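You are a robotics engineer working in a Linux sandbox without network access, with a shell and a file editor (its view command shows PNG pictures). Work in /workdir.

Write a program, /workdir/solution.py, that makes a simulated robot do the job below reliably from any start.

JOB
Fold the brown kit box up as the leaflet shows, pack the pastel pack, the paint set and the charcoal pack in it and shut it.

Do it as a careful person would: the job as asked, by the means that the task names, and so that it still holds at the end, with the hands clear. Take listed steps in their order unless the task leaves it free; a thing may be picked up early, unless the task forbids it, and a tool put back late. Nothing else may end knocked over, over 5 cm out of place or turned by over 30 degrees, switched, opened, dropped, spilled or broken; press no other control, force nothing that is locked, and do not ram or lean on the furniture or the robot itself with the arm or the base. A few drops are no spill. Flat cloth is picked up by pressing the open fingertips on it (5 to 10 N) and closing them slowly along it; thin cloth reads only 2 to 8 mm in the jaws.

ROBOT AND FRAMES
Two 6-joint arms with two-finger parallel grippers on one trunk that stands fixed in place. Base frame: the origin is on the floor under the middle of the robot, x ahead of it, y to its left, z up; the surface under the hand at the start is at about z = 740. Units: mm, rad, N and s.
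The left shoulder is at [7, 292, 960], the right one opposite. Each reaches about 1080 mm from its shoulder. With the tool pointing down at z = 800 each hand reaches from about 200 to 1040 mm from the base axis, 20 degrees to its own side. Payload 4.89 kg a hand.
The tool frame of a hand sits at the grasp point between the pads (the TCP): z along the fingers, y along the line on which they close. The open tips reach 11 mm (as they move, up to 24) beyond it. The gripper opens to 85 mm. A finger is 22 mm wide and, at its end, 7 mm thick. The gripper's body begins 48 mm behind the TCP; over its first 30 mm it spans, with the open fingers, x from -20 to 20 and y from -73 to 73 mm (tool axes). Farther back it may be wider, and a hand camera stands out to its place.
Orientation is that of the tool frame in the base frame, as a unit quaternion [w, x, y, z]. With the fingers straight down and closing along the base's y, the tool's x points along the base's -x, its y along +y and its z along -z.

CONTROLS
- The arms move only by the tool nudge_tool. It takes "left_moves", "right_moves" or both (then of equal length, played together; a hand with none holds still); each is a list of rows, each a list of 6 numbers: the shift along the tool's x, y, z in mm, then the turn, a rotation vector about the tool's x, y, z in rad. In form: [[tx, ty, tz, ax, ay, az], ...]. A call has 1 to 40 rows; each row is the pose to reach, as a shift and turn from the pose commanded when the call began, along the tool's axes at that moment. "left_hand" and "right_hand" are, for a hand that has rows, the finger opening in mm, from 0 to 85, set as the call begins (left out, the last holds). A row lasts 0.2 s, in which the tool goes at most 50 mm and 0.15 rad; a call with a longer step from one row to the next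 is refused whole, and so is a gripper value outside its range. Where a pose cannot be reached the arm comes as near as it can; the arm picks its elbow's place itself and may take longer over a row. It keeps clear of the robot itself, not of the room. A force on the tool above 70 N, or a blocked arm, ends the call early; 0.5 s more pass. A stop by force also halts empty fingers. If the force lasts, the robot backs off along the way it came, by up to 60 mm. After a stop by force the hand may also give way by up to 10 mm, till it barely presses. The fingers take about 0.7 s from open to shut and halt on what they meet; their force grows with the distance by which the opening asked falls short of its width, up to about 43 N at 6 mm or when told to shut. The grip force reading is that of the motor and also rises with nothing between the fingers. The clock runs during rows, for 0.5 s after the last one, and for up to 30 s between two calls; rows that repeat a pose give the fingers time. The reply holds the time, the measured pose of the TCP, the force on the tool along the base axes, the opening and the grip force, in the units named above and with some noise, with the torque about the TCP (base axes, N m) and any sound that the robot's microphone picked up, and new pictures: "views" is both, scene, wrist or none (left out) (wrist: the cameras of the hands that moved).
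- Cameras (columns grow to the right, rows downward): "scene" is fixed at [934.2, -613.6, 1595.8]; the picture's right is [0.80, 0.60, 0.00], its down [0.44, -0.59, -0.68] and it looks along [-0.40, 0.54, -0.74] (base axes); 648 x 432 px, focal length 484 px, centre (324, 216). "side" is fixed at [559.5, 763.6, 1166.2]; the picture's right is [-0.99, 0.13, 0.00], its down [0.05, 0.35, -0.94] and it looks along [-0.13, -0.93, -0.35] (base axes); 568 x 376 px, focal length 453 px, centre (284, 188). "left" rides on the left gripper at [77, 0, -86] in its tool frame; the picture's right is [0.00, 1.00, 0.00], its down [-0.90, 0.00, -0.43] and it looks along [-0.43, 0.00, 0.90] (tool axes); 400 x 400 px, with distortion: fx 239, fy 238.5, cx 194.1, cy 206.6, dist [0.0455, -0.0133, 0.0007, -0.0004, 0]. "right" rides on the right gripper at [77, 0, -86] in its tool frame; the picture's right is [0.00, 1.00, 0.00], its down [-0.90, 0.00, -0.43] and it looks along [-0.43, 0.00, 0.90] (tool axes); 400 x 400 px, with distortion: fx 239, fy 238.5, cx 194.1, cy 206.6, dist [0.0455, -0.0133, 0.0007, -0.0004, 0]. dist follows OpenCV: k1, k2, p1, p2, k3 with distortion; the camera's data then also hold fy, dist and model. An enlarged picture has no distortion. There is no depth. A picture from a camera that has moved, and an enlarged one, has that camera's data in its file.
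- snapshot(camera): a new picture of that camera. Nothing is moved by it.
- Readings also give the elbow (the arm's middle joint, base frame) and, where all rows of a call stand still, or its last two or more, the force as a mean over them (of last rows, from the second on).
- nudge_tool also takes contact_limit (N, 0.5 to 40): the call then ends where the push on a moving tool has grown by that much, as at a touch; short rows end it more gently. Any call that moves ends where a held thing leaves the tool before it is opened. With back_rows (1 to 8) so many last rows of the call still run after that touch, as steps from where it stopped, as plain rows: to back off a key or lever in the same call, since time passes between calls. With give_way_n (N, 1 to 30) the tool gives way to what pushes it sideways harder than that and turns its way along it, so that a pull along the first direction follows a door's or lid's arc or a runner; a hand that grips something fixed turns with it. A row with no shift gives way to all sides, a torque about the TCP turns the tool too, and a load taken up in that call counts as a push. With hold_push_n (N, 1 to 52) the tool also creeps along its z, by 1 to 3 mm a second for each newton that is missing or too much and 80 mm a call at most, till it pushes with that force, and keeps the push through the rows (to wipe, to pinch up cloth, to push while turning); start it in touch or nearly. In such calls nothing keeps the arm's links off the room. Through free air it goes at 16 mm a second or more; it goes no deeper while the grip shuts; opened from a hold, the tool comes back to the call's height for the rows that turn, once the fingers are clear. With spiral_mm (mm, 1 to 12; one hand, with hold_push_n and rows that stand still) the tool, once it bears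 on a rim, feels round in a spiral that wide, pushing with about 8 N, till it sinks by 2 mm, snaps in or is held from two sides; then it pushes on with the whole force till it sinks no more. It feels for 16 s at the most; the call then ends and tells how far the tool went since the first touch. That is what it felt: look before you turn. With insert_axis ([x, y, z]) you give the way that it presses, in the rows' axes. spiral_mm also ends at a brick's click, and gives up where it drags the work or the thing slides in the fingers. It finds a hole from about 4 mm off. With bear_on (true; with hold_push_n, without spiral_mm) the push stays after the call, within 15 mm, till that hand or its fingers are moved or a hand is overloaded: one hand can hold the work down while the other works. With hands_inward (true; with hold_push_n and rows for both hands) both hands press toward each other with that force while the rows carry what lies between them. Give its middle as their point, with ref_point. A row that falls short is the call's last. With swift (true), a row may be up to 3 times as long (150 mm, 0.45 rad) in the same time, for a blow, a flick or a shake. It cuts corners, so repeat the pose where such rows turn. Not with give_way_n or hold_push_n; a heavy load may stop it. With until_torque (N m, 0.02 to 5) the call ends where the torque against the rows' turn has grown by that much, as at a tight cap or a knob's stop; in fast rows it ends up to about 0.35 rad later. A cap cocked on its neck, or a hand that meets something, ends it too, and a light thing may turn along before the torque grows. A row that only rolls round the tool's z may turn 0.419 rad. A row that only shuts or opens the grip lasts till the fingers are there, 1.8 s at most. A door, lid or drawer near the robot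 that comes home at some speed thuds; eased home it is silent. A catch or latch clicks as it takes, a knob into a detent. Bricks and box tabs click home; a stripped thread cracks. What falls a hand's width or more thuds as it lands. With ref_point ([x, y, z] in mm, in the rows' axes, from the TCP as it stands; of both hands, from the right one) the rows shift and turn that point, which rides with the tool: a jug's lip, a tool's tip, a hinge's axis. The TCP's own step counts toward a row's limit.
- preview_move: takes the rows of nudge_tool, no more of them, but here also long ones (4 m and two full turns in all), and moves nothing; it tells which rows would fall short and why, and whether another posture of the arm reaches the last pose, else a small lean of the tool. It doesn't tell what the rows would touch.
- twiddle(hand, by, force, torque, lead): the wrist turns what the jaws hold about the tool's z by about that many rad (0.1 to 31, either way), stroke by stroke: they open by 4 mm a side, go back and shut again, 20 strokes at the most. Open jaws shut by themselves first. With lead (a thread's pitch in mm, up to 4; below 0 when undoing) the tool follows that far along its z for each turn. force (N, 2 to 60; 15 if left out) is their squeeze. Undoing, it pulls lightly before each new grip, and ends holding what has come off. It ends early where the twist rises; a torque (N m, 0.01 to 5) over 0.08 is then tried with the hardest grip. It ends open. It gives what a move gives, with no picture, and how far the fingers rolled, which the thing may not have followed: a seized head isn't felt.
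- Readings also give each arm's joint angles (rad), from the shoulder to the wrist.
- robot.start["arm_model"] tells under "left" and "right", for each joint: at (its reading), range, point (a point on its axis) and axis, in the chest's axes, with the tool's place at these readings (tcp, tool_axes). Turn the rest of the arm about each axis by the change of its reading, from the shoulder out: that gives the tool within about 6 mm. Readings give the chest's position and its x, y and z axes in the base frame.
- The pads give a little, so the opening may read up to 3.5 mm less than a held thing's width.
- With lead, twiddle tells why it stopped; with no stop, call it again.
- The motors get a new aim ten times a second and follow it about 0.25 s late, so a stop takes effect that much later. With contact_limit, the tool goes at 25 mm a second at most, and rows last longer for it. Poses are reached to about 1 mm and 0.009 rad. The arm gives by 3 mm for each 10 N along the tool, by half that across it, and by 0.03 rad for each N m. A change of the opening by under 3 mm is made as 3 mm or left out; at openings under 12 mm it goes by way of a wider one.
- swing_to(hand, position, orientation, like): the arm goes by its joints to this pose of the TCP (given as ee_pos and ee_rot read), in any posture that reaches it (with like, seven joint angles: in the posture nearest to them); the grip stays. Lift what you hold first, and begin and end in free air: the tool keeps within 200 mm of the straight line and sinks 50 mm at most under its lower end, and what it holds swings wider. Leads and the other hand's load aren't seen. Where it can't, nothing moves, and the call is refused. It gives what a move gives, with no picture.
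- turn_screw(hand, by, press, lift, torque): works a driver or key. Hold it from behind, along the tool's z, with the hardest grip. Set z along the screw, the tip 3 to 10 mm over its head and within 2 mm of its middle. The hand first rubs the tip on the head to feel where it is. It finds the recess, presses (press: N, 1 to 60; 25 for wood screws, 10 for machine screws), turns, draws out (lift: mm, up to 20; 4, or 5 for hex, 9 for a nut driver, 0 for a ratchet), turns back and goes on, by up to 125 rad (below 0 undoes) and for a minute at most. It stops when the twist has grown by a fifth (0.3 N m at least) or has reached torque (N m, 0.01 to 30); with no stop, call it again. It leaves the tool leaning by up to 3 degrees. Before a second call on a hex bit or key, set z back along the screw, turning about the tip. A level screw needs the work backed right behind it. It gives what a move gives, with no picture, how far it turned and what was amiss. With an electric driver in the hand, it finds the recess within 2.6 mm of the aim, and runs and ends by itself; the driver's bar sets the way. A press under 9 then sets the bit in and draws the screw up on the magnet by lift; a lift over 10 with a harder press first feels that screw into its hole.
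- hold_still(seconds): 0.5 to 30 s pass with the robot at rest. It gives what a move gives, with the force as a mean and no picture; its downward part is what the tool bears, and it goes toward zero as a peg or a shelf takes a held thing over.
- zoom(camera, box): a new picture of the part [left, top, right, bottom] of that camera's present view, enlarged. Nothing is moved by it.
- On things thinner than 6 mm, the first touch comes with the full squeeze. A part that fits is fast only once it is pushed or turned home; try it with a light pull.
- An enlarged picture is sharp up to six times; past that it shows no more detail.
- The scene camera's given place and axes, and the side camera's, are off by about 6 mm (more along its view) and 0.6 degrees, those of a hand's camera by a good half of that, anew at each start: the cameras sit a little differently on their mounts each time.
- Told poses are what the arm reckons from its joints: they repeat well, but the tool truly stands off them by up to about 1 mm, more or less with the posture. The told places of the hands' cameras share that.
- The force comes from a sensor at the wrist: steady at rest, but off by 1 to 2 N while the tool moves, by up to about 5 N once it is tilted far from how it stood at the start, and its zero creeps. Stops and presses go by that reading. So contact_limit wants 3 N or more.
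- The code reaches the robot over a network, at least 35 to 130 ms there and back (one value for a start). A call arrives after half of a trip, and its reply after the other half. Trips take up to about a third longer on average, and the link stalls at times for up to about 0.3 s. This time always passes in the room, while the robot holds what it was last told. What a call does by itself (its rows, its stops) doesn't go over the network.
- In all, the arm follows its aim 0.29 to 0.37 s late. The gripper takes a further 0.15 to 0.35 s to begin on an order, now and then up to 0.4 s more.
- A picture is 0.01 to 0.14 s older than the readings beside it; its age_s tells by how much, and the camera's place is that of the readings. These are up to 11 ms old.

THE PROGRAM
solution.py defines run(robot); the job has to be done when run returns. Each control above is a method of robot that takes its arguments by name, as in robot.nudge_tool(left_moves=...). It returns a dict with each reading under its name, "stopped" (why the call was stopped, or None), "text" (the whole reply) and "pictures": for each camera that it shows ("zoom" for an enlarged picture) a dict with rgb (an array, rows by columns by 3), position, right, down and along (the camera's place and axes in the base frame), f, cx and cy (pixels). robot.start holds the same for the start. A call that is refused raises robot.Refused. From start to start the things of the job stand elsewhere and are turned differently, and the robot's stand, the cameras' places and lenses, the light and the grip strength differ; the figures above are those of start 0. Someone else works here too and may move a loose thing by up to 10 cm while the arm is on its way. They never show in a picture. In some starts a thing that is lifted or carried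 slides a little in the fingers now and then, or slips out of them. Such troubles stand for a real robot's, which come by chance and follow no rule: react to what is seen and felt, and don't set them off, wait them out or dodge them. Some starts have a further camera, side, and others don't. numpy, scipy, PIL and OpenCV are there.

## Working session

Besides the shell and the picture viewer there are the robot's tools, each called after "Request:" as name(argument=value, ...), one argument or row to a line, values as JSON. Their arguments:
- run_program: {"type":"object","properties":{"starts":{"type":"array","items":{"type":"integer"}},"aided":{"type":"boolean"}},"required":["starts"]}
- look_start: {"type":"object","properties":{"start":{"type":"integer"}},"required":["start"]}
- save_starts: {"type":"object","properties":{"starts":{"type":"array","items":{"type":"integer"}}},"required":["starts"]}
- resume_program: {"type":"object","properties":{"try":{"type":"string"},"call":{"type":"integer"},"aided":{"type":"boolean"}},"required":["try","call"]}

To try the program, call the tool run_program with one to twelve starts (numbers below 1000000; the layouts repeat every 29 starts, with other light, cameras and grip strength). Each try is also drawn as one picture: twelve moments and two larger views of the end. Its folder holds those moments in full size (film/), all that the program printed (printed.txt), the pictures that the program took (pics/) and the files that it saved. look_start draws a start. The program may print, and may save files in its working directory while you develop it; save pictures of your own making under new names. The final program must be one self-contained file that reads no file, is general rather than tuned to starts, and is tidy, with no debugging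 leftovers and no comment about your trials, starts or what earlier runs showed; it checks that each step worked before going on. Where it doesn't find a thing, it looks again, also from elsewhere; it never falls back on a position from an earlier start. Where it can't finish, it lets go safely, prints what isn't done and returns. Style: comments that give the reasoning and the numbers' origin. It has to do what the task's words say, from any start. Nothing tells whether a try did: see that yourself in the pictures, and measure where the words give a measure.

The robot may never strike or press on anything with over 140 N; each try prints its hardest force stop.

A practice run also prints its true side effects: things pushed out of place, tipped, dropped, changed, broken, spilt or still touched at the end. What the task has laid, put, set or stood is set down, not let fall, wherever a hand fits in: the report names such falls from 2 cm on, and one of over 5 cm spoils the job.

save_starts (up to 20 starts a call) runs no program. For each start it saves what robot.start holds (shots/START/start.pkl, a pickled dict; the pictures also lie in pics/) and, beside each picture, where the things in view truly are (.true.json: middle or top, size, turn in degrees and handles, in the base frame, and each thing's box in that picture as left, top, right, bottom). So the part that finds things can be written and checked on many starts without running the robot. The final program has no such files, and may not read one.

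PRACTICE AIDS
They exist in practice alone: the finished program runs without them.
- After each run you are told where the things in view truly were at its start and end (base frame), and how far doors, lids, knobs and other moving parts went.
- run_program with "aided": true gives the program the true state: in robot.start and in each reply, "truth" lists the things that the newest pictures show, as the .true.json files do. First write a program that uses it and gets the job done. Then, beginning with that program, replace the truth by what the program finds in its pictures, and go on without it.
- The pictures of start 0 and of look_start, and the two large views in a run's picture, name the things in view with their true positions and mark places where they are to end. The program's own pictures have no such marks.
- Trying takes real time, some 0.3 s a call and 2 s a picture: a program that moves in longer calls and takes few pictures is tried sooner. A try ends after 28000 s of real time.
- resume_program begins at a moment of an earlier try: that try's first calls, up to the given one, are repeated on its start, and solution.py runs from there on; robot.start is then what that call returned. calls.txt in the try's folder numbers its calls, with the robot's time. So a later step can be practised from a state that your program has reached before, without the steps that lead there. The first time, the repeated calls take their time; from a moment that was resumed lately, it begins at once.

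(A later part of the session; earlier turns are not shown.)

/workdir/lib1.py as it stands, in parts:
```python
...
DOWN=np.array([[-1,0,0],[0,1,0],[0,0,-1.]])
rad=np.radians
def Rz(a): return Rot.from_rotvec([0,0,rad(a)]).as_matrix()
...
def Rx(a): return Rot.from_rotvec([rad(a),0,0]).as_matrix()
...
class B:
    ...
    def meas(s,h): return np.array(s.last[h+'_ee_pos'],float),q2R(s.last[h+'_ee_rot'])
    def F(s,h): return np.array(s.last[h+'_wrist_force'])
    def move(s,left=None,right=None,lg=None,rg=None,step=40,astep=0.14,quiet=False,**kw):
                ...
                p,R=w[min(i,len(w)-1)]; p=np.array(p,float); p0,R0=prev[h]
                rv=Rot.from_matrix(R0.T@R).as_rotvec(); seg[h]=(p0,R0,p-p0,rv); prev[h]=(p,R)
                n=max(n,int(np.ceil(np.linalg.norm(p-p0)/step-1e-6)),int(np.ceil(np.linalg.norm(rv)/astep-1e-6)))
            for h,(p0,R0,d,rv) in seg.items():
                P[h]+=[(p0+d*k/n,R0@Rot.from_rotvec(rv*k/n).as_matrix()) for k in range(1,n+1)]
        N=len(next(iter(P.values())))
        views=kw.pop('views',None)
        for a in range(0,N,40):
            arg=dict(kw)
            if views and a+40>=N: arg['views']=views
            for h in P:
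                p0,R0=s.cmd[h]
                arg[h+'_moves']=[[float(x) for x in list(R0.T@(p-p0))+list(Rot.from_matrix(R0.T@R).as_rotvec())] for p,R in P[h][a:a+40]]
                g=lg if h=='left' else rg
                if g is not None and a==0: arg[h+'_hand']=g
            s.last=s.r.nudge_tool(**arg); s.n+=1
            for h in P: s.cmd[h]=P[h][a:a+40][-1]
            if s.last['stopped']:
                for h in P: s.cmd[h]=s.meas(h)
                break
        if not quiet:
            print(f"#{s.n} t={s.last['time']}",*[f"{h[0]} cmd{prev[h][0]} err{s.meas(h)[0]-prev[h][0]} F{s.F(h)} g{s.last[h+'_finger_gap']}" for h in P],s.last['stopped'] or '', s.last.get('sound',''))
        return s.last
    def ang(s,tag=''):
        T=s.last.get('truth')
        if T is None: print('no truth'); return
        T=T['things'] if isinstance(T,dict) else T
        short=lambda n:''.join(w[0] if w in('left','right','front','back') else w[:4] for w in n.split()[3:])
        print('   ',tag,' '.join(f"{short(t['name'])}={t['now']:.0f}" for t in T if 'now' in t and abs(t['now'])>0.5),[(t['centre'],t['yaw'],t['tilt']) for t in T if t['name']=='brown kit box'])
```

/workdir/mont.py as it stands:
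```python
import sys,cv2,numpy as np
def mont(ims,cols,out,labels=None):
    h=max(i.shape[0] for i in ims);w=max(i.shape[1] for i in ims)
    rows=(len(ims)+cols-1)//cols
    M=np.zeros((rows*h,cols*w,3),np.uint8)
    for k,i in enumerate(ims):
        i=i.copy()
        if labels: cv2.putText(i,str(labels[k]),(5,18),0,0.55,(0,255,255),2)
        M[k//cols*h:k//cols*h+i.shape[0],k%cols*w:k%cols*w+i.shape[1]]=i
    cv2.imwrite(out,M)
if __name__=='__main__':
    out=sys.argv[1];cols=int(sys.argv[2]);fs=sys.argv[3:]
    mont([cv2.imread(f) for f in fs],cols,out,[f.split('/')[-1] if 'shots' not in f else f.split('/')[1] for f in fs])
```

```bash
cd /workdir; grep -v "joint\|elbow\|chest" runs/005_start5/printed.txt | head -60; cat runs/005_start5/calls.txt; python3 mont.py v/a.png 2 runs/005_start5/pics/{006,008}_{scene,left}.png
```

```text
<class 'list'>
#1 t=2.7 l cmd[457. 139. 824.] err[ 0.3 -0.3  0.2] F[0.8 0.  0.3] g0.0 r cmd[457.  -74.2 822.6] err[-0.1 -0.1  0.1] F[ 0.4 -0.8  0.7] g0.0  
      [([457.0, -26.0, 741.0], -90.0, 0)]
#2 t=3.9 l cmd[457. 124. 772.] err[ 0.6 -0.4 -0.2] F[0.5 0.2 0.5] g0.0 r cmd[457.  -74.2 774.6] err[ 0.5 -0.2  0.2] F[ 0.3 -0.1  1.1] g0.0  
#3 t=5.9 r cmd[457.  -74.2 752.6] err[ 0.5 -0.1 13.1] F[-0.3 -0.1  3.3] g0.0 stopped in row 7 (right hand): the force on the tool changed by as much as was asked; the commanded pose now lies on the row's line, as far along as the tool got 
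time: 5.9
left_ee_pos: [457.3, 123.8, 771.7]
left_ee_rot: [0.0, 0.0, 1.0, 0.0]
left_wrist_force: [0.5, 0.2, 0.7]
left_wrist_torque: [-0.04, 0.07, 0.02]
left_finger_gap: 0.0
left_grip_force: 35.2
right_ee_pos: [457.5, -74.3, 765.7]
right_ee_rot: [0.0, 0.0, 0.985, 0.173]
right_wrist_force: [-0.3, -0.1, 3.3]
right_wrist_torque: [0.02, 0.03, 0.03]
right_finger_gap: 0.0
right_grip_force: 35.6
stopped in row 7 (right hand): the force on the tool changed by as much as was asked; the commanded pose now lies on the row's line, as far along as the tool got
#4 t=7.8 l cmd[457. 124. 754.] err[ 0.  -0.3  9.6] F[0.3 0.4 0.5] g0.0 stopped in row 6 (left hand): the force on the tool changed by as much as was asked; the commanded pose now lies on the row's line, as far along as the tool got 
time: 7.8
left_ee_pos: [457.0, 123.7, 763.6]
left_ee_rot: [0.0, 0.0, 1.0, 0.0]
left_wrist_force: [0.3, 0.4, 0.5]
left_wrist_torque: [-0.07, 0.01, 0.02]
left_finger_gap: 0.0
left_grip_force: 35.5
right_ee_pos: [457.5, -74.3, 765.9]
right_ee_rot: [0.0, 0.0, 0.985, 0.173]
right_wrist_force: [0.1, -0.3, 1.9]
right_wrist_torque: [0.04, 0.0, 0.02]
right_finger_gap: 0.0
right_grip_force: 35.4
stopped in row 6 (left hand): the force on the tool changed by as much as was asked; the commanded pose now lies on the row's line, as far along as the tool got
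#5 t=9.8 l cmd[457.  123.7 764.4] err[0.1 0.  0.1] F[0.4 0.  0.2] g0.0  
#6 t=13.9 l cmd[457.  113.7 764.4] err[0.2 2.8 1.2] F[0.2 0.  1.1] g0.0 stopped in row 17 (left hand): the force on the tool changed by as much as was asked; the commanded pose now lies on the row's line, as far along as the tool got 
time: 13.9
left_ee_pos: [457.2, 116.5, 765.6]
left_ee_rot: [0.0, 0.0, 1.0, -0.001]
left_wrist_force: [0.2, 0.0, 1.1]
left_wrist_torque: [-0.11, 0.05, 0.01]
left_finger_gap: 0.0
left_grip_force: 35.5
right_ee_pos: [457.5, -74.4, 765.9]
right_ee_rot: [0.0, 0.0, 0.985, 0.173]
right_wrist_force: [0.1, -0.6, 1.4]
right_wrist_torque: [0.04, 0.04, 0.03]
right_finger_gap: 0.0
right_grip_force: 35.0
stopped in row 17 (left hand): the force on the tool changed by as much as was asked; the commanded pose now lies on the row's line, as far along as the tool got
#7 t=15.3 l cmd[457.2 115.8 770.2] err[ 0.4  0.1 -1.2] F[ 0.   0.2 -0.1] g0.0  
      [([457.0, -26.0, 741.0], -90.0, 0)]
#8 t=16.6 l cmd[457.2 115.2 774.8] err[ 0.2  0.8 -1.6] F[ 0.1  0.1 -0.4] g0.0  
      [([457.0, -26.0, 741.0], -90.0, 0)]
#9 t=18.0 l cmd[457.2 114.2 779.3] err[ 0.   0.1 -1.1] F[-0.1 -0.2  0.3] g0.0  
      [([457.0, -26.0, 741.0], -90.0, 0)]
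#10 t=19.4 l cmd[457.2 112.8 783.7] err[ 0.4  0.5 -1.5] F[0.3 0.  0. ] g0.0  
      [([457.0, -26.0, 741.0], -90.0, 0)]
#11 t=20.8 l cmd[457.2 111.  788. ] err[ 0.5 -0.  -1.9] F[ 0.   0.1 -0.1] g0.0  
      [([457.0, -26.0, 741.0], -90.0, 0)]
1 2.7 s nudge_tool
2 3.9 s nudge_tool
3 5.9 s nudge_tool
4 7.8 s nudge_tool
5 8.9 s hold_still
6 9.8 s nudge_tool
7 13.9 s nudge_tool
8 15.3 s nudge_tool
9 16.6 s nudge_tool
10 18.0 s nudge_tool
11 19.4 s nudge_tool
12 20.8 s nudge_tool
13 22.2 s nudge_tool[ WARN:0@0.007] global loadsave.cpp:275 findDecoder imread_('runs/005_start5/pics/006_scene.png'): can't open/read file: check file path/integrity
[ WARN:0@0.008] global loadsave.cpp:275 findDecoder imread_('runs/005_start5/pics/006_left.png'): can't open/read file: check file path/integrity
[ WARN:0@0.008] global loadsave.cpp:275 findDecoder imread_('runs/005_start5/pics/008_scene.png'): can't open/read file: check file path/integrity
[ WARN:0@0.008] global loadsave.cpp:275 findDecoder imread_('runs/005_start5/pics/008_left.png'): can't open/read file: check file path/integrity
Traceback (most recent call last):
  File "/workdir/mont.py", line 13, in <module>
    mont([cv2.imread(f) for f in fs],cols,out,[f.split('/')[-1] if 'shots' not in f else f.split('/')[1] for f in fs])
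    ~~~~^^^^^^^^^^^^^^^^^^^^^^^^^^^^^^^^^^^^^^^^^^^^^^^^^^^^^^^^^^^^^^^^^^^^^^^^^^^^^^^^^^^^^^^^^^^^^^^^^^^^^^^^^^^^^^
  File "/workdir/mont.py", line 3, in mont
    h=max(i.shape[0] for i in ims);w=max(i.shape[1] for i in ims)
  File "/workdir/mont.py", line 3, in <genexpr>
    h=max(i.shape[0] for i in ims);w=max(i.shape[1] for i in ims)
          ^^^^^^^
AttributeError: 'NoneType' object has no attribute 'shape'
```

View /workdir/runs/005_start5/film.png

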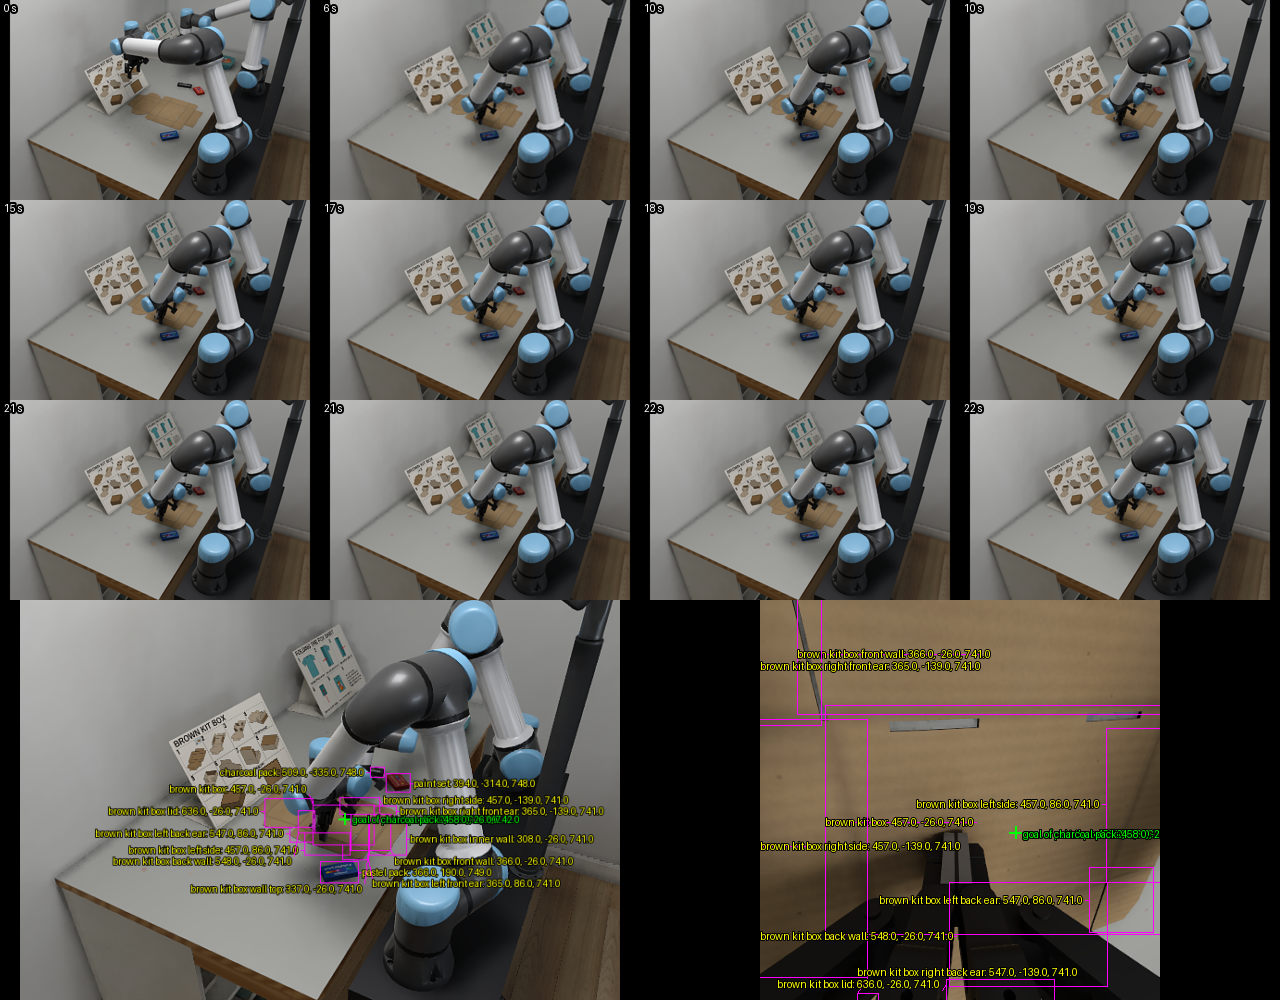

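```bash
cd /workdir; cat lib1.py > solution.py; cat >> solution.py <<'E'
def proj(p,X):
    d=np.array(X)-p['position']; z=d@p['along']
    return np.array([p['cx']+p['f']*(d@p['right'])/z,p['cy']+p['f']*(d@p['down'])/z])
def run(robot):
    b=B(robot)
    def T(p,R,l=24): return (np.array(p,float)-R[:,2]*l,R)
    # left camera looks level along -y at the right hand
    RL=Rx(-64.5)@Rz(90)@DOWN
    print(RL, RL@np.array([-.43,0,.9]))
    b.move(right=([500,-200,960],Rz(90)@DOWN),left=([500,100,1000],DOWN))
    b.move(left=([500,-20,900],RL))
    for Rr in (Rz(90)@DOWN,DOWN):
      for g in (85,40,0):
        b.move(right=([500,-200,960],Rr),rg=g); b.move(right=([500,-200,960],Rr),quiet=True)
        r=robot.zoom(camera='left',box=[44,20,344,320])
        if g==0:
            p=robot.snapshot(camera='left')['pictures']['left']; c=proj(p,[500,-200,955])
            robot.zoom(camera='left',box=[c[0]-33,c[1]-33,c[0]+33,c[1]+33])
    b.move(left=([500,330,900],DOWN),lg=0)
    for ax,angs in ((Rx,(0,5,10,20,30,45,60,-10,-30)),(Ry,(10,20,45,-10,-20,-40))):
      for a in angs:
        R=ax(-a)@DOWN
        b.move(left=T([560,330,755],R),quiet=True)
        b.move(left=T([560,330,730],R),contact_limit=3,step=2,quiet=True)
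        p,_=b.meas('left'); f0=b.F('left')
        b.move(left=[(p-[0,0,1.5],R)]*3,quiet=True); p2,R2=b.meas('left')
        print(ax.__name__,a,p,f0,p2,b.F('left'),(Rot.from_matrix(R.T@R2).as_rotvec()*1000))
        b.move(left=T([560,330,760],R),quiet=True)
E
```

```text
(no output)
```

Request:
run_program(
  starts=[5],
)

```text
start 5: the program crashed; ended at 14 s after 13 calls; force stops 0; side effects: none; picture: runs/006_start5/film.png
truly, at the start (base frame, mm): brown kit box middle [457.0, -26.0, 741.0], turned -90.0 degrees; pastel pack middle [366.0, 190.0, 749.0], turned -136.0 degrees; brown kit box inside top [458.0, -26.0, 742.0], turned -90.0 degrees; paint set middle [394.0, -314.0, 748.0], turned -43.0 degrees; charcoal pack middle [509.0, -335.0, 748.0], turned 11.0 degrees; brown kit box left lid wing middle [639.0, 77.0, 741.0], turned to 0.0 degrees (shut 90.0, open 0.0); leaflet middle [854.0, -24.0, 873.0], turned -95.0 degrees; brown kit box lid middle [636.0, -26.0, 741.0], turned to -0.0 degrees (shut 90.0, open 0.0); brown kit box lid flap middle [719.0, -26.0, 741.0], turned to -0.0 degrees (shut 90.0, open 0.0); brown kit box left back ear middle [548.0, 86.0, 741.0], turned to 0.0 degrees (shut 90.0, open 0.0); brown kit box back wall middle [548.0, -26.0, 741.0], turned to -0.0 degrees (shut 90.0, open 0.0); brown kit box right back ear middle [547.0, -138.0, 741.0], turned to 0.0 degrees (shut 90.0, open 0.0); brown kit box right lid wing middle [639.0, -128.0, 741.0], turned to 0.0 degrees (shut 90.0, open 0.0); brown kit box right side middle [457.0, -138.0, 741.0], turned to -0.0 degrees (shut 90.0, open 0.0); brown kit box left side middle [457.0, 87.0, 741.0], turned to -0.0 degrees (shut 90.0, open 0.0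); brown kit box right front ear middle [365.0, -138.0, 741.0], turned to -0.0 degrees (shut 90.0, open 0.0)
truly, at the end (base frame, mm): brown kit box middle [457.0, -26.0, 741.0], turned -90.0 degrees; pastel pack middle [366.0, 190.0, 749.0], turned -136.0 degrees; brown kit box inside top [458.0, -26.0, 742.0], turned -90.0 degrees; paint set middle [394.0, -314.0, 748.0], turned -43.0 degrees; charcoal pack middle [509.0, -335.0, 748.0], turned 11.0 degrees; brown kit box back wall middle [548.0, -26.0, 741.0], turned to -0.0 degrees (shut 90.0, open 0.0); brown kit box left side middle [457.0, 87.0, 741.0], turned to -0.0 degrees (shut 90.0, open 0.0); brown kit box left back ear middle [548.0, 86.0, 741.0], turned to 0.0 degrees (shut 90.0, open 0.0); brown kit box right side middle [457.0, -138.0, 741.0], turned to -0.0 degrees (shut 90.0, open 0.0); brown kit box right back ear middle [547.0, -138.0, 741.0], turned to 0.0 degrees (shut 90.0, open 0.0); brown kit box front wall middle [366.0, -26.0, 741.0], turned to -0.0 degrees (shut 90.0, open 0.0); brown kit box lid middle [636.0, -26.0, 741.0], turned to -0.0 degrees (shut 90.0, open 0.0); brown kit box wall top middle [337.0, -25.0, 741.0], turned to -0.0 degrees (shut 90.0, open 0.0); brown kit box left lid wing middle [639.0, 77.0, 741.0], turned to 0.0 degrees (shut 90.0, open 0.0); brown kit box left front ear middle [366.0, 87.0, 741.0], turned to -0.0 degrees (shut 90.0, open 0.0); brown kit box right lid wing middle [639.0, -128.0, 741.0], turned to 0.0 degrees (shut 90.0, open 0.0)
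truly, parts that move: brown kit box left lid wing turns from 90 (shut) to 0 (open) degrees: 0 at the start, 0 to 0 on the way, 0 at the end; brown kit box lid turns from 90 (shut) to 0 (open) degrees: -0 at the start, -0 to -0 on the way, -0 at the end; brown kit box lid flap turns from 90 (shut) to 0 (open) degrees: -0 at the start, -0 to -0 on the way, -0 at the end; brown kit box left back ear turns from 90 (shut) to 0 (open) degrees: 0 at the start, 0 to 0 on the way, 0 at the end; brown kit box back wall turns from 90 (shut) to 0 (open) degrees: -0 at the start, -0 to -0 on the way, -0 at the end; brown kit box right back ear turns from 90 (shut) to 0 (open) degrees: 0 at the start, 0 to 0 on the way, 0 at the end; brown kit box right lid wing turns from 90 (shut) to 0 (open) degrees: 0 at the start, 0 to 0 on the way, 0 at the end; brown kit box right side turns from 90 (shut) to 0 (open) degrees: -0 at the start, -0 to -0 on the way, -0 at the end
[[-0.  -1.   0. ]
 [-0.4  0.  -0.9]
 [ 0.9 -0.  -0.4]] [ 0.  -0.6 -0.8]
#1 t=3.1 l cmd[ 500.  100. 1000.] err[ 0.1 -0.3 -0.1] F[0.4 0.  0. ] g85.3 r cmd[ 500. -200.  960.] err[-0.3 -0.2 -0.3] F[ 0.2 -0.4  0. ] g85.3  
#2 t=6.7 l cmd[500. -20. 900.] err[ 0.  -0.5  0.2] F[-1.1 -0.7  0.8] g85.3  
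#3 t=7.7 r cmd[ 500. -200.  960.] err[ 0.2  0.1 -0.2] F[ 0.3 -0.5  0. ] g85.3  
#5 t=10.4 r cmd[ 500. -200.  960.] err[ 0.3  0.1 -0.2] F[ 0.2 -0.3  0.1] g40.0  
#7 t=13.0 r cmd[ 500. -200.  960.] err[ 0.2  0.1 -0.2] F[ 0.1 -0.4  0. ] g0.0  
Traceback (most recent call last):
  File "solution.py", line 73, in run
    robot.zoom(camera='left',box=[c[0]-33,c[1]-33,c[0]+33,c[1]+33])
    ~~~~~~~~~~^^^^^^^^^^^^^^^^^^^^^^^^^^^^^^^^^^^^^^^^^^^^^^^^^^^^^
Refused: -15.49310694495901 is not a number from 0 to 400
```

```bash
cd /workdir; sed -i 's/RL=Rx(-64.5)@Rz(90)@DOWN/RL=Rx(-90)@Rz(90)@DOWN/; s/b.move(left=(\[500,-20,900\],RL))/b.move(left=([500,-60,870],RL))/; s/box=\[44,20,344,320\]/box=[104,0,284,180]/; s/proj(p,\[500,-200,955\])/proj(p,[500,-200,958])/' solution.py
```

```text
(no output)
```

Request:
run_program(
  starts=[5],
  aided=true,
)

```text
start 5: the program ran to its end; ended at 122 s after 85 calls; force stops 0; side effects: none; picture: runs/007_start5/film.png
truly, at the start (base frame, mm): brown kit box middle [457.0, -26.0, 741.0], turned -90.0 degrees; pastel pack middle [366.0, 190.0, 749.0], turned -136.0 degrees; brown kit box inside top [458.0, -26.0, 742.0], turned -90.0 degrees; paint set middle [394.0, -314.0, 748.0], turned -43.0 degrees; charcoal pack middle [509.0, -335.0, 748.0], turned 11.0 degrees; brown kit box left lid wing middle [639.0, 77.0, 741.0], turned to 0.0 degrees (shut 90.0, open 0.0); leaflet middle [854.0, -24.0, 873.0], turned -95.0 degrees; brown kit box lid middle [636.0, -26.0, 741.0], turned to -0.0 degrees (shut 90.0, open 0.0); brown kit box lid flap middle [719.0, -26.0, 741.0], turned to -0.0 degrees (shut 90.0, open 0.0); brown kit box left back ear middle [548.0, 86.0, 741.0], turned to 0.0 degrees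 (shut 90.0, open 0.0); brown kit box back wall middle [548.0, -26.0, 741.0], turned to -0.0 degrees (shut 90.0, open 0.0); brown kit box right back ear middle [547.0, -138.0, 741.0], turned to 0.0 degrees (shut 90.0, open 0.0); brown kit box right lid wing middle [639.0, -128.0, 741.0], turned to 0.0 degrees (shut 90.0, open 0.0); brown kit box right side middle [457.0, -138.0, 741.0], turned to -0.0 degrees (shut 90.0, open 0.0); brown kit box left side middle [457.0, 87.0, 741.0], turned to -0.0 degrees (shut 90.0, open 0.0); brown kit box right front ear middle [365.0, -138.0, 741.0], turned to -0.0 degrees (shut 90.0, open 0.0)
truly, at the end (base frame, mm): brown kit box middle [457.0, -26.0, 741.0], turned -90.0 degrees; pastel pack middle [366.0, 190.0, 749.0], turned -136.0 degrees; brown kit box inside top [458.0, -26.0, 742.0], turned -90.0 degrees; paint set middle [394.0, -314.0, 748.0], turned -43.0 degrees; charcoal pack middle [509.0, -335.0, 748.0], turned 11.0 degrees; brown kit box right side middle [457.0, -138.0, 741.0], turned to -0.0 degrees (shut 90.0, open 0.0); brown kit box right back ear middle [547.0, -138.0, 741.0], turned to 0.0 degrees (shut 90.0, open 0.0); brown kit box left back ear middle [548.0, 86.0, 741.0], turned to 0.0 degrees (shut 90.0, open 0.0); brown kit box left lid wing middle [639.0, 77.0, 741.0], turned to 0.0 degrees (shut 90.0, open 0.0); brown kit box right front ear middle [365.0, -138.0, 741.0], turned to -0.0 degrees (shut 90.0, open 0.0); brown kit box right lid wing middle [639.0, -128.0, 741.0], turned to 0.0 degrees (shut 90.0, open 0.0); brown kit box left side middle [457.0, 87.0, 741.0], turned to -0.0 degrees (shut 90.0, open 0.0); brown kit box back wall middle [548.0, -26.0, 741.0], turned to -0.0 degrees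 (shut 90.0, open 0.0); brown kit box front wall middle [366.0, -26.0, 741.0], turned to -0.0 degrees (shut 90.0, open 0.0); brown kit box lid middle [636.0, -26.0, 741.0], turned to -0.0 degrees (shut 90.0, open 0.0); brown kit box wall top middle [337.0, -25.0, 741.0], turned to -0.0 degrees (shut 90.0, open 0.0)
truly, parts that move: brown kit box left lid wing turns from 90 (shut) to 0 (open) degrees: 0 at the start, 0 to 0 on the way, 0 at the end; brown kit box lid turns from 90 (shut) to 0 (open) degrees: -0 at the start, -0 to -0 on the way, -0 at the end; brown kit box lid flap turns from 90 (shut) to 0 (open) degrees: -0 at the start, -0 to -0 on the way, -0 at the end; brown kit box left back ear turns from 90 (shut) to 0 (open) degrees: 0 at the start, 0 to 0 on the way, 0 at the end; brown kit box back wall turns from 90 (shut) to 0 (open) degrees: -0 at the start, -0 to -0 on the way, -0 at the end; brown kit box right back ear turns from 90 (shut) to 0 (open) degrees: 0 at the start, 0 to 0 on the way, 0 at the end; brown kit box right lid wing turns from 90 (shut) to 0 (open) degrees: 0 at the start, 0 to 0 on the way, 0 at the end; brown kit box right side turns from 90 (shut) to 0 (open) degrees: -0 at the start, -0 to -0 on the way, -0 at the end
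[[-0. -1.  0.]
 [-0.  0. -1.]
 [ 1. -0. -0.]] [ 0.  -0.9 -0.4]
#1 t=3.1 l cmd[ 500.  100. 1000.] err[-0.2 -0.2  0.2] F[0.2 0.  0.1] g85.3 r cmd[ 500. -200.  960.] err[-0.1  0.4  0.2] F[ 0.1 -0.5  0.2] g85.3  
#2 t=8.4 l cmd[500. -60. 870.] err[ 0.3  6.1 23.6] F[-2.4  0.9  1. ] g85.3 stopped in row 15 (left hand): the arm was blocked (forearm on something outside); the commanded pose is now the measured one 
#3 t=9.3 r cmd[ 500. -200.  960.] err[-0.1  0.2  0.3] F[ 0.6 -0.2 -0.1] g85.3  
#5 t=12.0 r cmd[ 500. -200.  960.] err[-0.1  0.2  0.3] F[ 0.4 -0.1 -0.1] g40.0  
#7 t=14.7 r cmd[ 500. -200.  960.] err[-0.1  0.2  0.3] F[ 0.3 -0.3 -0.2] g0.0  
#9 t=19.2 r cmd[ 500. -200.  960.] err[-0.1  0.3  0.3] F[-0.2 -0.1 -0.1] g85.3  
#11 t=22.1 r cmd[ 500. -200.  960.] err[-0.1  0.3  0.3] F[-0.3  0.1 -0.4] g40.0  
#13 t=24.7 r cmd[ 500. -200.  960.] err[-0.1  0.3  0.3] F[ 0.1  0.  -0.1] g0.0  
#15 t=30.4 l cmd[500. 330. 900.] err[0.2 0.3 0.5] F[ 0.5  0.2 -0.1] g0.0  
Rx 0 [561.1 330.1 763.4] [ 0.4 -0.1  0.1] [561.1 330.2 763.4] [0.2 0.6 2.8] [ 0.  0. -4.]
Rx 5 [559.6 331.8 763.9] [ 0.3 -0.1  0.7] [559.6 331.8 763.8] [-0.8 -0.2  5.6] [ 0.8 -1.8  4.1]
Rx 10 [559.7 334.6 764. ] [ 0.4 -0.3  0.4] [559.7 334.5 764. ] [-0.7 -0.2  5.5] [-4.3  1.6 -4.2]
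Rx 20 [560.4 337.8 763.4] [-0.2 -0.7  0.6] [560.4 337.8 763.3] [-0.8 -0.8  2.9] [-1.3 -0.3 -2. ]
Rx 30 [559.7 341.7 762.6] [-0.3 -1.1  0.8] [559.6 341.7 762.5] [-0.8 -1.4  3.1] [ 2.2  1.4 -2.4]
Rx 45 [560.2 347.3 760. ] [-0.2 -0.8  0.6] [560.1 347.2 760. ] [-1.1 -1.3  3.2] [0.5 0.8 1.8]
Rx 60 [560.1 350.8 761.7] [-1.8 -0.9  1.3] [560.1 350.8 761.3] [ 0.2 -0.5  3.3] [-8.9 -2.7 -0.7]
Rx -10 [560.2 325.6 764. ] [0.6 0.7 0.5] [560.3 325.6 764. ] [0.1 1.1 2.9] [ 0.3 -0.3  4. ]
Rx -30 [559.7 317.8 762.4] [0.6 1.7 1.2] [559.7 317.8 762.4] [-0.1  2.2  3.4] [-2.2 -2.4  1.4]
Ry 10 [555.7 330.2 765.1] [0.3 0.1 0.9] [555.6 330.3 765.1] [0.  0.6 3.3] [ 6.2 -3.7  1.5]
Ry 20 [552.1 330.3 766. ] [-0.3  0.3  0.8] [552.3 330.4 766. ] [0.4 0.5 3.2] [ 5.6 -0.6 -3. ]
Ry 45 [542.6 329.7 764.4] [-0.8  1.1  1. ] [542.5 329.7 764.4] [-0.8  1.5  3.1] [-0.8  1.4 -1.8]
Ry -10 [564.6 330.1 765.1] [0.4 0.  0.9] [564.5 330.3 765. ] [-0.8  0.6  5.8] [ 4.  -4.3  0.3]
Ry -20 [568.3 330.  766. ] [0.9 0.1 0.8] [568.3 330.  766. ] [0.3 0.3 3.3] [ 2.  -1.3  0.3]
Ry -40 [574.8 329.8 765. ] [0.4 0.8 1.4] [575.  329.9 764.9] [0.5 1.2 3.8] [ 4.4  6.8 -0.5]
```

```bash
cd /workdir; python3 - <<'E'
import cv2,glob,numpy as np
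from mont import mont
fs=sorted(glob.glob('runs/007_start5/pics/*zoom.png'))
mont([(255*(cv2.imread(f)/255.)**0.55).astype(np.uint8) for f in fs],4,'v/a.png')
E
```

```text
(no output)
```

View /workdir/v/a.png

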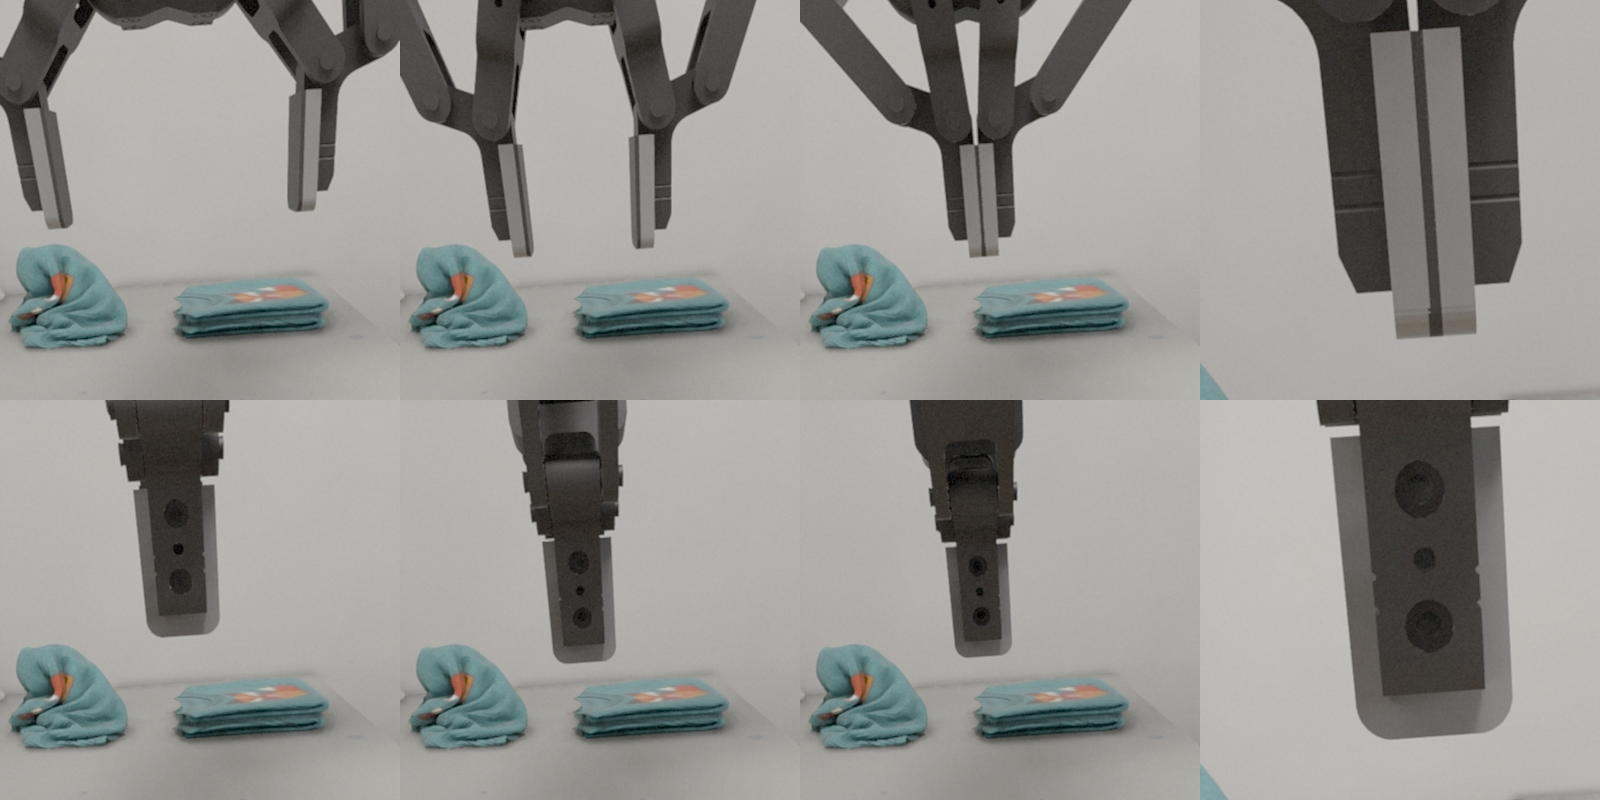

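```bash
cd /workdir; python3 - <<'E'
s=open('lib1.py').read()
s=s.replace("""                for h in P: s.cmd[h]=s.meas(h)
                break""","""                import re
                why=s.last['stopped']; k=re.search(r'row (\\d+)',why)
                for h in P:
                    s.cmd[h]=s.meas(h)
                    if k and "row's line" in why:
                        pts=[start[h]]+P[h][a:a+40]; i=int(k.group(1)); best=None
                        for j in range(1,i+1):
                            d=pts[j][0]-pts[j-1][0]; t=np.clip((s.meas(h)[0]-pts[j-1][0])@d/max(d@d,1e-9),0,1)
                            q=pts[j-1][0]+t*d; e=np.linalg.norm(q-s.meas(h)[0])
                            if best is None or e<=best[0]: best=(e,q,pts[j-1][1]@Rot.from_rotvec(t*Rot.from_matrix(pts[j-1][1].T@pts[j][1]).as_rotvec()).as_matrix())
                        s.cmd[h]=best[1:]
                break""")
s=s.replace("            arg=dict(kw)\n","            arg=dict(kw); start=dict(s.cmd)\n")
s=s.replace("s.last['stopped'] or ''","(s.last['stopped'] or '')[:75]")
open('lib1.py','w').write(s)
E
cat lib1.py > solution.py; cat >> solution.py <<'E'
def run(robot):
    b=B(robot); O=np.array([457,-26,740.])
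    RL=Rz(-90)@DOWN; RR=Rx(20)@DOWN
    def T(p,R,l=23.6): return (O+np.array(p,float)-R[:,2]*l,R)
    b.move(left=T([0,165,60],RL),right=T([0,-40,60],RR),lg=0,rg=0,views='both'); b.ang()
    b.move(left=T([0,156,8],RL),right=T([0,-40,12],RR))
    b.move(right=T([0,-40,-3],RR),step=3)
    r=b.move(left=T([0,156,-10],RL),contact_limit=4,step=2)
    z=b.meas('left')[0][2]-763.6+0.2
    for v in (152,151,150,149,148.5):
        b.move(left=[T([0,v,z],RL)]*2,step=1)
    for k in (1,2,3,4,6,8,12,16):
        a=rad(k*2.5)
        b.move(left=T([0,148.5-53*(1-np.cos(a)),z+53*np.sin(a)],RL),step=2); b.ang()
    robot.snapshot(camera='right');robot.snapshot(camera='left')
E
```

```text
(no output)
```

Request:
run_program(
  starts=[5],
  aided=true,
)

```text
start 5: the program ran to its end; ended at 26 s after 19 calls; force stops 0; side effects: kit box is still touched; picture: runs/008_start5/film.png
truly, at the start (base frame, mm): brown kit box middle [457.0, -26.0, 741.0], turned -90.0 degrees; pastel pack middle [366.0, 190.0, 749.0], turned -136.0 degrees; brown kit box inside top [458.0, -26.0, 742.0], turned -90.0 degrees; paint set middle [394.0, -314.0, 748.0], turned -43.0 degrees; charcoal pack middle [509.0, -335.0, 748.0], turned 11.0 degrees; brown kit box left lid wing middle [639.0, 77.0, 741.0], turned to 0.0 degrees (shut 90.0, open 0.0); leaflet middle [854.0, -24.0, 873.0], turned -95.0 degrees; brown kit box lid middle [636.0, -26.0, 741.0], turned to -0.0 degrees (shut 90.0, open 0.0); brown kit box lid flap middle [719.0, -26.0, 741.0], turned to -0.0 degrees (shut 90.0, open 0.0); brown kit box left back ear middle [548.0, 86.0, 741.0], turned to 0.0 degrees (shut 90.0, open 0.0); brown kit box back wall middle [548.0, -26.0, 741.0], turned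 to -0.0 degrees (shut 90.0, open 0.0); brown kit box right back ear middle [547.0, -138.0, 741.0], turned to 0.0 degrees (shut 90.0, open 0.0); brown kit box right lid wing middle [639.0, -128.0, 741.0], turned to 0.0 degrees (shut 90.0, open 0.0); brown kit box right side middle [457.0, -138.0, 741.0], turned to -0.0 degrees (shut 90.0, open 0.0); brown kit box left side middle [457.0, 87.0, 741.0], turned to -0.0 degrees (shut 90.0, open 0.0); brown kit box right front ear middle [365.0, -138.0, 741.0], turned to -0.0 degrees (shut 90.0, open 0.0)
truly, at the end (base frame, mm): brown kit box middle [457.0, -27.0, 741.0], turned -90.0 degrees; pastel pack middle [366.0, 190.0, 749.0], turned -136.0 degrees; brown kit box inside top [458.0, -27.0, 742.0], turned -90.0 degrees; paint set middle [394.0, -314.0, 748.0], turned -43.0 degrees; charcoal pack middle [509.0, -335.0, 748.0], turned 11.0 degrees; brown kit box left side middle [457.0, 86.0, 741.0], turned to 0.0 degrees (shut 90.0, open 0.0); brown kit box right side middle [457.0, -140.0, 741.0], turned to 0.0 degrees (shut 90.0, open 0.0); brown kit box front wall middle [366.0, -27.0, 741.0], turned to 0.0 degrees (shut 90.0, open 0.0); brown kit box back wall middle [548.0, -27.0, 741.0], turned to 0.0 degrees (shut 90.0, open 0.0); brown kit box left back ear middle [547.0, 85.0, 741.0], turned to 0.0 degrees (shut 90.0, open 0.0); brown kit box left front ear middle [365.0, 85.0, 741.0], turned to 0.0 degrees (shut 90.0, open 0.0); brown kit box right back ear middle [548.0, -139.0, 741.0], turned to 0.0 degrees (shut 90.0, open 0.0); brown kit box right front ear middle [366.0, -139.0, 741.0], turned to 0.0 degrees (shut 90.0, open 0.0); brown kit box wall top middle [337.0, -27.0, 741.0], turned to -0.0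 degrees (shut 90.0, open 0.0); brown kit box inner wall middle [308.0, -27.0, 741.0], turned to -0.0 degrees (shut 90.0, open 0.0); brown kit box lid middle [636.0, -27.0, 741.0], turned to -0.0 degrees (shut 90.0, open 0.0)
truly, parts that move: brown kit box left lid wing turns from 90 (shut) to 0 (open) degrees: 0 at the start, 0 to 0 on the way, 0 at the end; brown kit box lid turns from 90 (shut) to 0 (open) degrees: -0 at the start, -0 to -0 on the way, -0 at the end; brown kit box lid flap turns from 90 (shut) to 0 (open) degrees: -0 at the start, -0 to -0 on the way, -0 at the end; brown kit box left back ear turns from 90 (shut) to 0 (open) degrees: 0 at the start, 0 to 0 on the way, 0 at the end; brown kit box back wall turns from 90 (shut) to 0 (open) degrees: -0 at the start, -0 to -0 on the way, 0 at the end; brown kit box right back ear turns from 90 (shut) to 0 (open) degrees: 0 at the start, 0 to 0 on the way, 0 at the end; brown kit box right lid wing turns from 90 (shut) to 0 (open) degrees: 0 at the start, 0 to 0 on the way, 0 at the end; brown kit box right side turns from 90 (shut) to 0 (open) degrees: -0 at the start, -0 to -0 on the way, 0 at the end
#1 t=3.1 l cmd[457.  139.  823.6] err[-0.3 -0.6  0.4] F[ 0.7 -0.2  0.2] g0.0 r cmd[457.  -74.1 822.2] err[-0.4  0.2  0.4] F[ 0.5 -0.7  0.5] g0.0  
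      [([457.0, -26.0, 741.0], -90.0, 0)]
#2 t=4.3 l cmd[457.  130.  771.6] err[-0.3  0.1  0.1] F[ 0.1 -0.2  0.1] g0.0 r cmd[457.  -74.1 774.2] err[0.1 0.2 0. ] F[0.1 0.  0.8] g0.0  
#3 t=6.1 r cmd[457.  -74.1 759.2] err[0.1 0.1 5.7] F[-2.9 -1.5 15.8] g0.0  
#4 t=8.1 l cmd[457.  130.  753.6] err[-0.3 -0.2 10.1] F[0.5 0.6 0.6] g0.0 stopped in row 6 (left hand): the force on the tool changed by as much as w 
#5 t=10.0 l cmd[457.  126.  763.9] err[-0.1  0.  -0. ] F[0.2 0.5 0.3] g0.0  
#6 t=11.2 l cmd[457.  125.  763.9] err[-0.1 -0.4 -0. ] F[0.3 0.5 0.1] g0.0  
#7 t=12.4 l cmd[457.  124.  763.9] err[0.3 0.1 0.1] F[0.1 2.6 0.4] g0.0  
#8 t=13.6 l cmd[457.  123.  763.9] err[0.  0.4 0.1] F[0.3 2.9 0.3] g0.0  
#9 t=14.8 l cmd[457.  122.5 763.9] err[-0.1  0.9  0.1] F[0.4 2.9 0.6] g0.0  
#10 t=15.9 l cmd[457.  122.4 766.2] err[-0.3 -0.8  0.2] F[0.1 0.2 0.2] g0.0  
      [([457.0, -27.0, 741.0], -90.0, 0)]
#11 t=17.1 l cmd[457.  122.3 768.5] err[-0.5 -0.6 -0.1] F[ 0.   0.  -0.5] g0.0  
      [([457.0, -27.0, 741.0], -90.0, 0)]
#12 t=18.3 l cmd[457.  122.  770.8] err[-0.3 -0.4 -0.5] F[ 0.   0.2 -0.4] g0.0  
      [([457.0, -27.0, 741.0], -90.0, 0)]
#13 t=19.4 l cmd[457.  121.7 773.1] err[ 0.2 -0.8 -0.5] F[0.3 0.2 0. ] g0.0  
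      [([457.0, -27.0, 741.0], -90.0, 0)]
#14 t=20.8 l cmd[457.  120.7 777.6] err[ 0.4 -0.8 -0.2] F[ 0.2  0.3 -0.2] g0.0  
      [([457.0, -27.0, 741.0], -90.0, 0)]
#15 t=22.2 l cmd[457.  119.3 782. ] err[-0.2 -1.1 -0.5] F[ 0.4  0.  -0.4] g0.0  
      [([457.0, -27.0, 741.0], -90.0, 0)]
#16 t=24.0 l cmd[457.  115.4 790.4] err[ 0.5 -1.  -0.3] F[0.2 0.5 0.1] g0.0  
      [([457.0, -27.0, 741.0], -90.0, 0)]
#17 t=25.8 l cmd[457.  110.1 798. ] err[-0.2 -0.6 -0.2] F[0.1 0.1 0.2] g0.0  
      [([457.0, -27.0, 741.0], -90.0, 0)]
```

```bash
cd /workdir; sed -i 's/{t\[.now.\]:.0f}/{t["now"]:.1f}/; s/abs(t\[.now.\])>0.5/abs(t["now"])>0.15/' lib1.py; cat lib1.py > solution.py; cat >> solution.py <<'E'
def run(robot):
    b=B(robot); O=np.array([457,-26,740.])
    RR=Rx(20)@DOWN
    def T(p,R,l=23.6,x=0): return (O+np.array(p,float)-R[:,2]*l-R[:,0]*x,R)
    RL=Rz(-90)@DOWN
    b.move(left=T([0,165,60],RL),right=T([0,-40,60],RR),lg=0,rg=0,views='both'); b.ang()
    b.move(left=T([0,156,8],RL),right=T([0,-40,12],RR))
    b.move(right=T([0,-40,-7],RR),step=3)
    for tilt,push in ((0,3),(-8,3),(8,3),(-25,3)):
        print('tilt',tilt)
        RL=Rx(tilt)@Rz(-90)@DOWN
        TT=lambda v,z:T([0,v,z],RL,x=-11)
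        b.move(left=TT(146,8),quiet=True)
        b.move(left=TT(146,-10),contact_limit=4,step=2,quiet=True)
        z=b.meas('left')[0][2]-TT(146,0)[0][2]+0.2
        b.move(left=TT(146,z),quiet=True)
        b.move(left=[TT(139.3-push,z)]*2,step=1)
        for k in (0.5,1,1.5,2,3,5,8,12):
            a=np.arcsin(k/53)
            b.move(left=TT(139.3-push-53*(1-np.cos(a)),z+k),step=1); b.ang()
        b.move(left=TT(150,14),quiet=True);b.ang()
E
```

```text
(no output)
```

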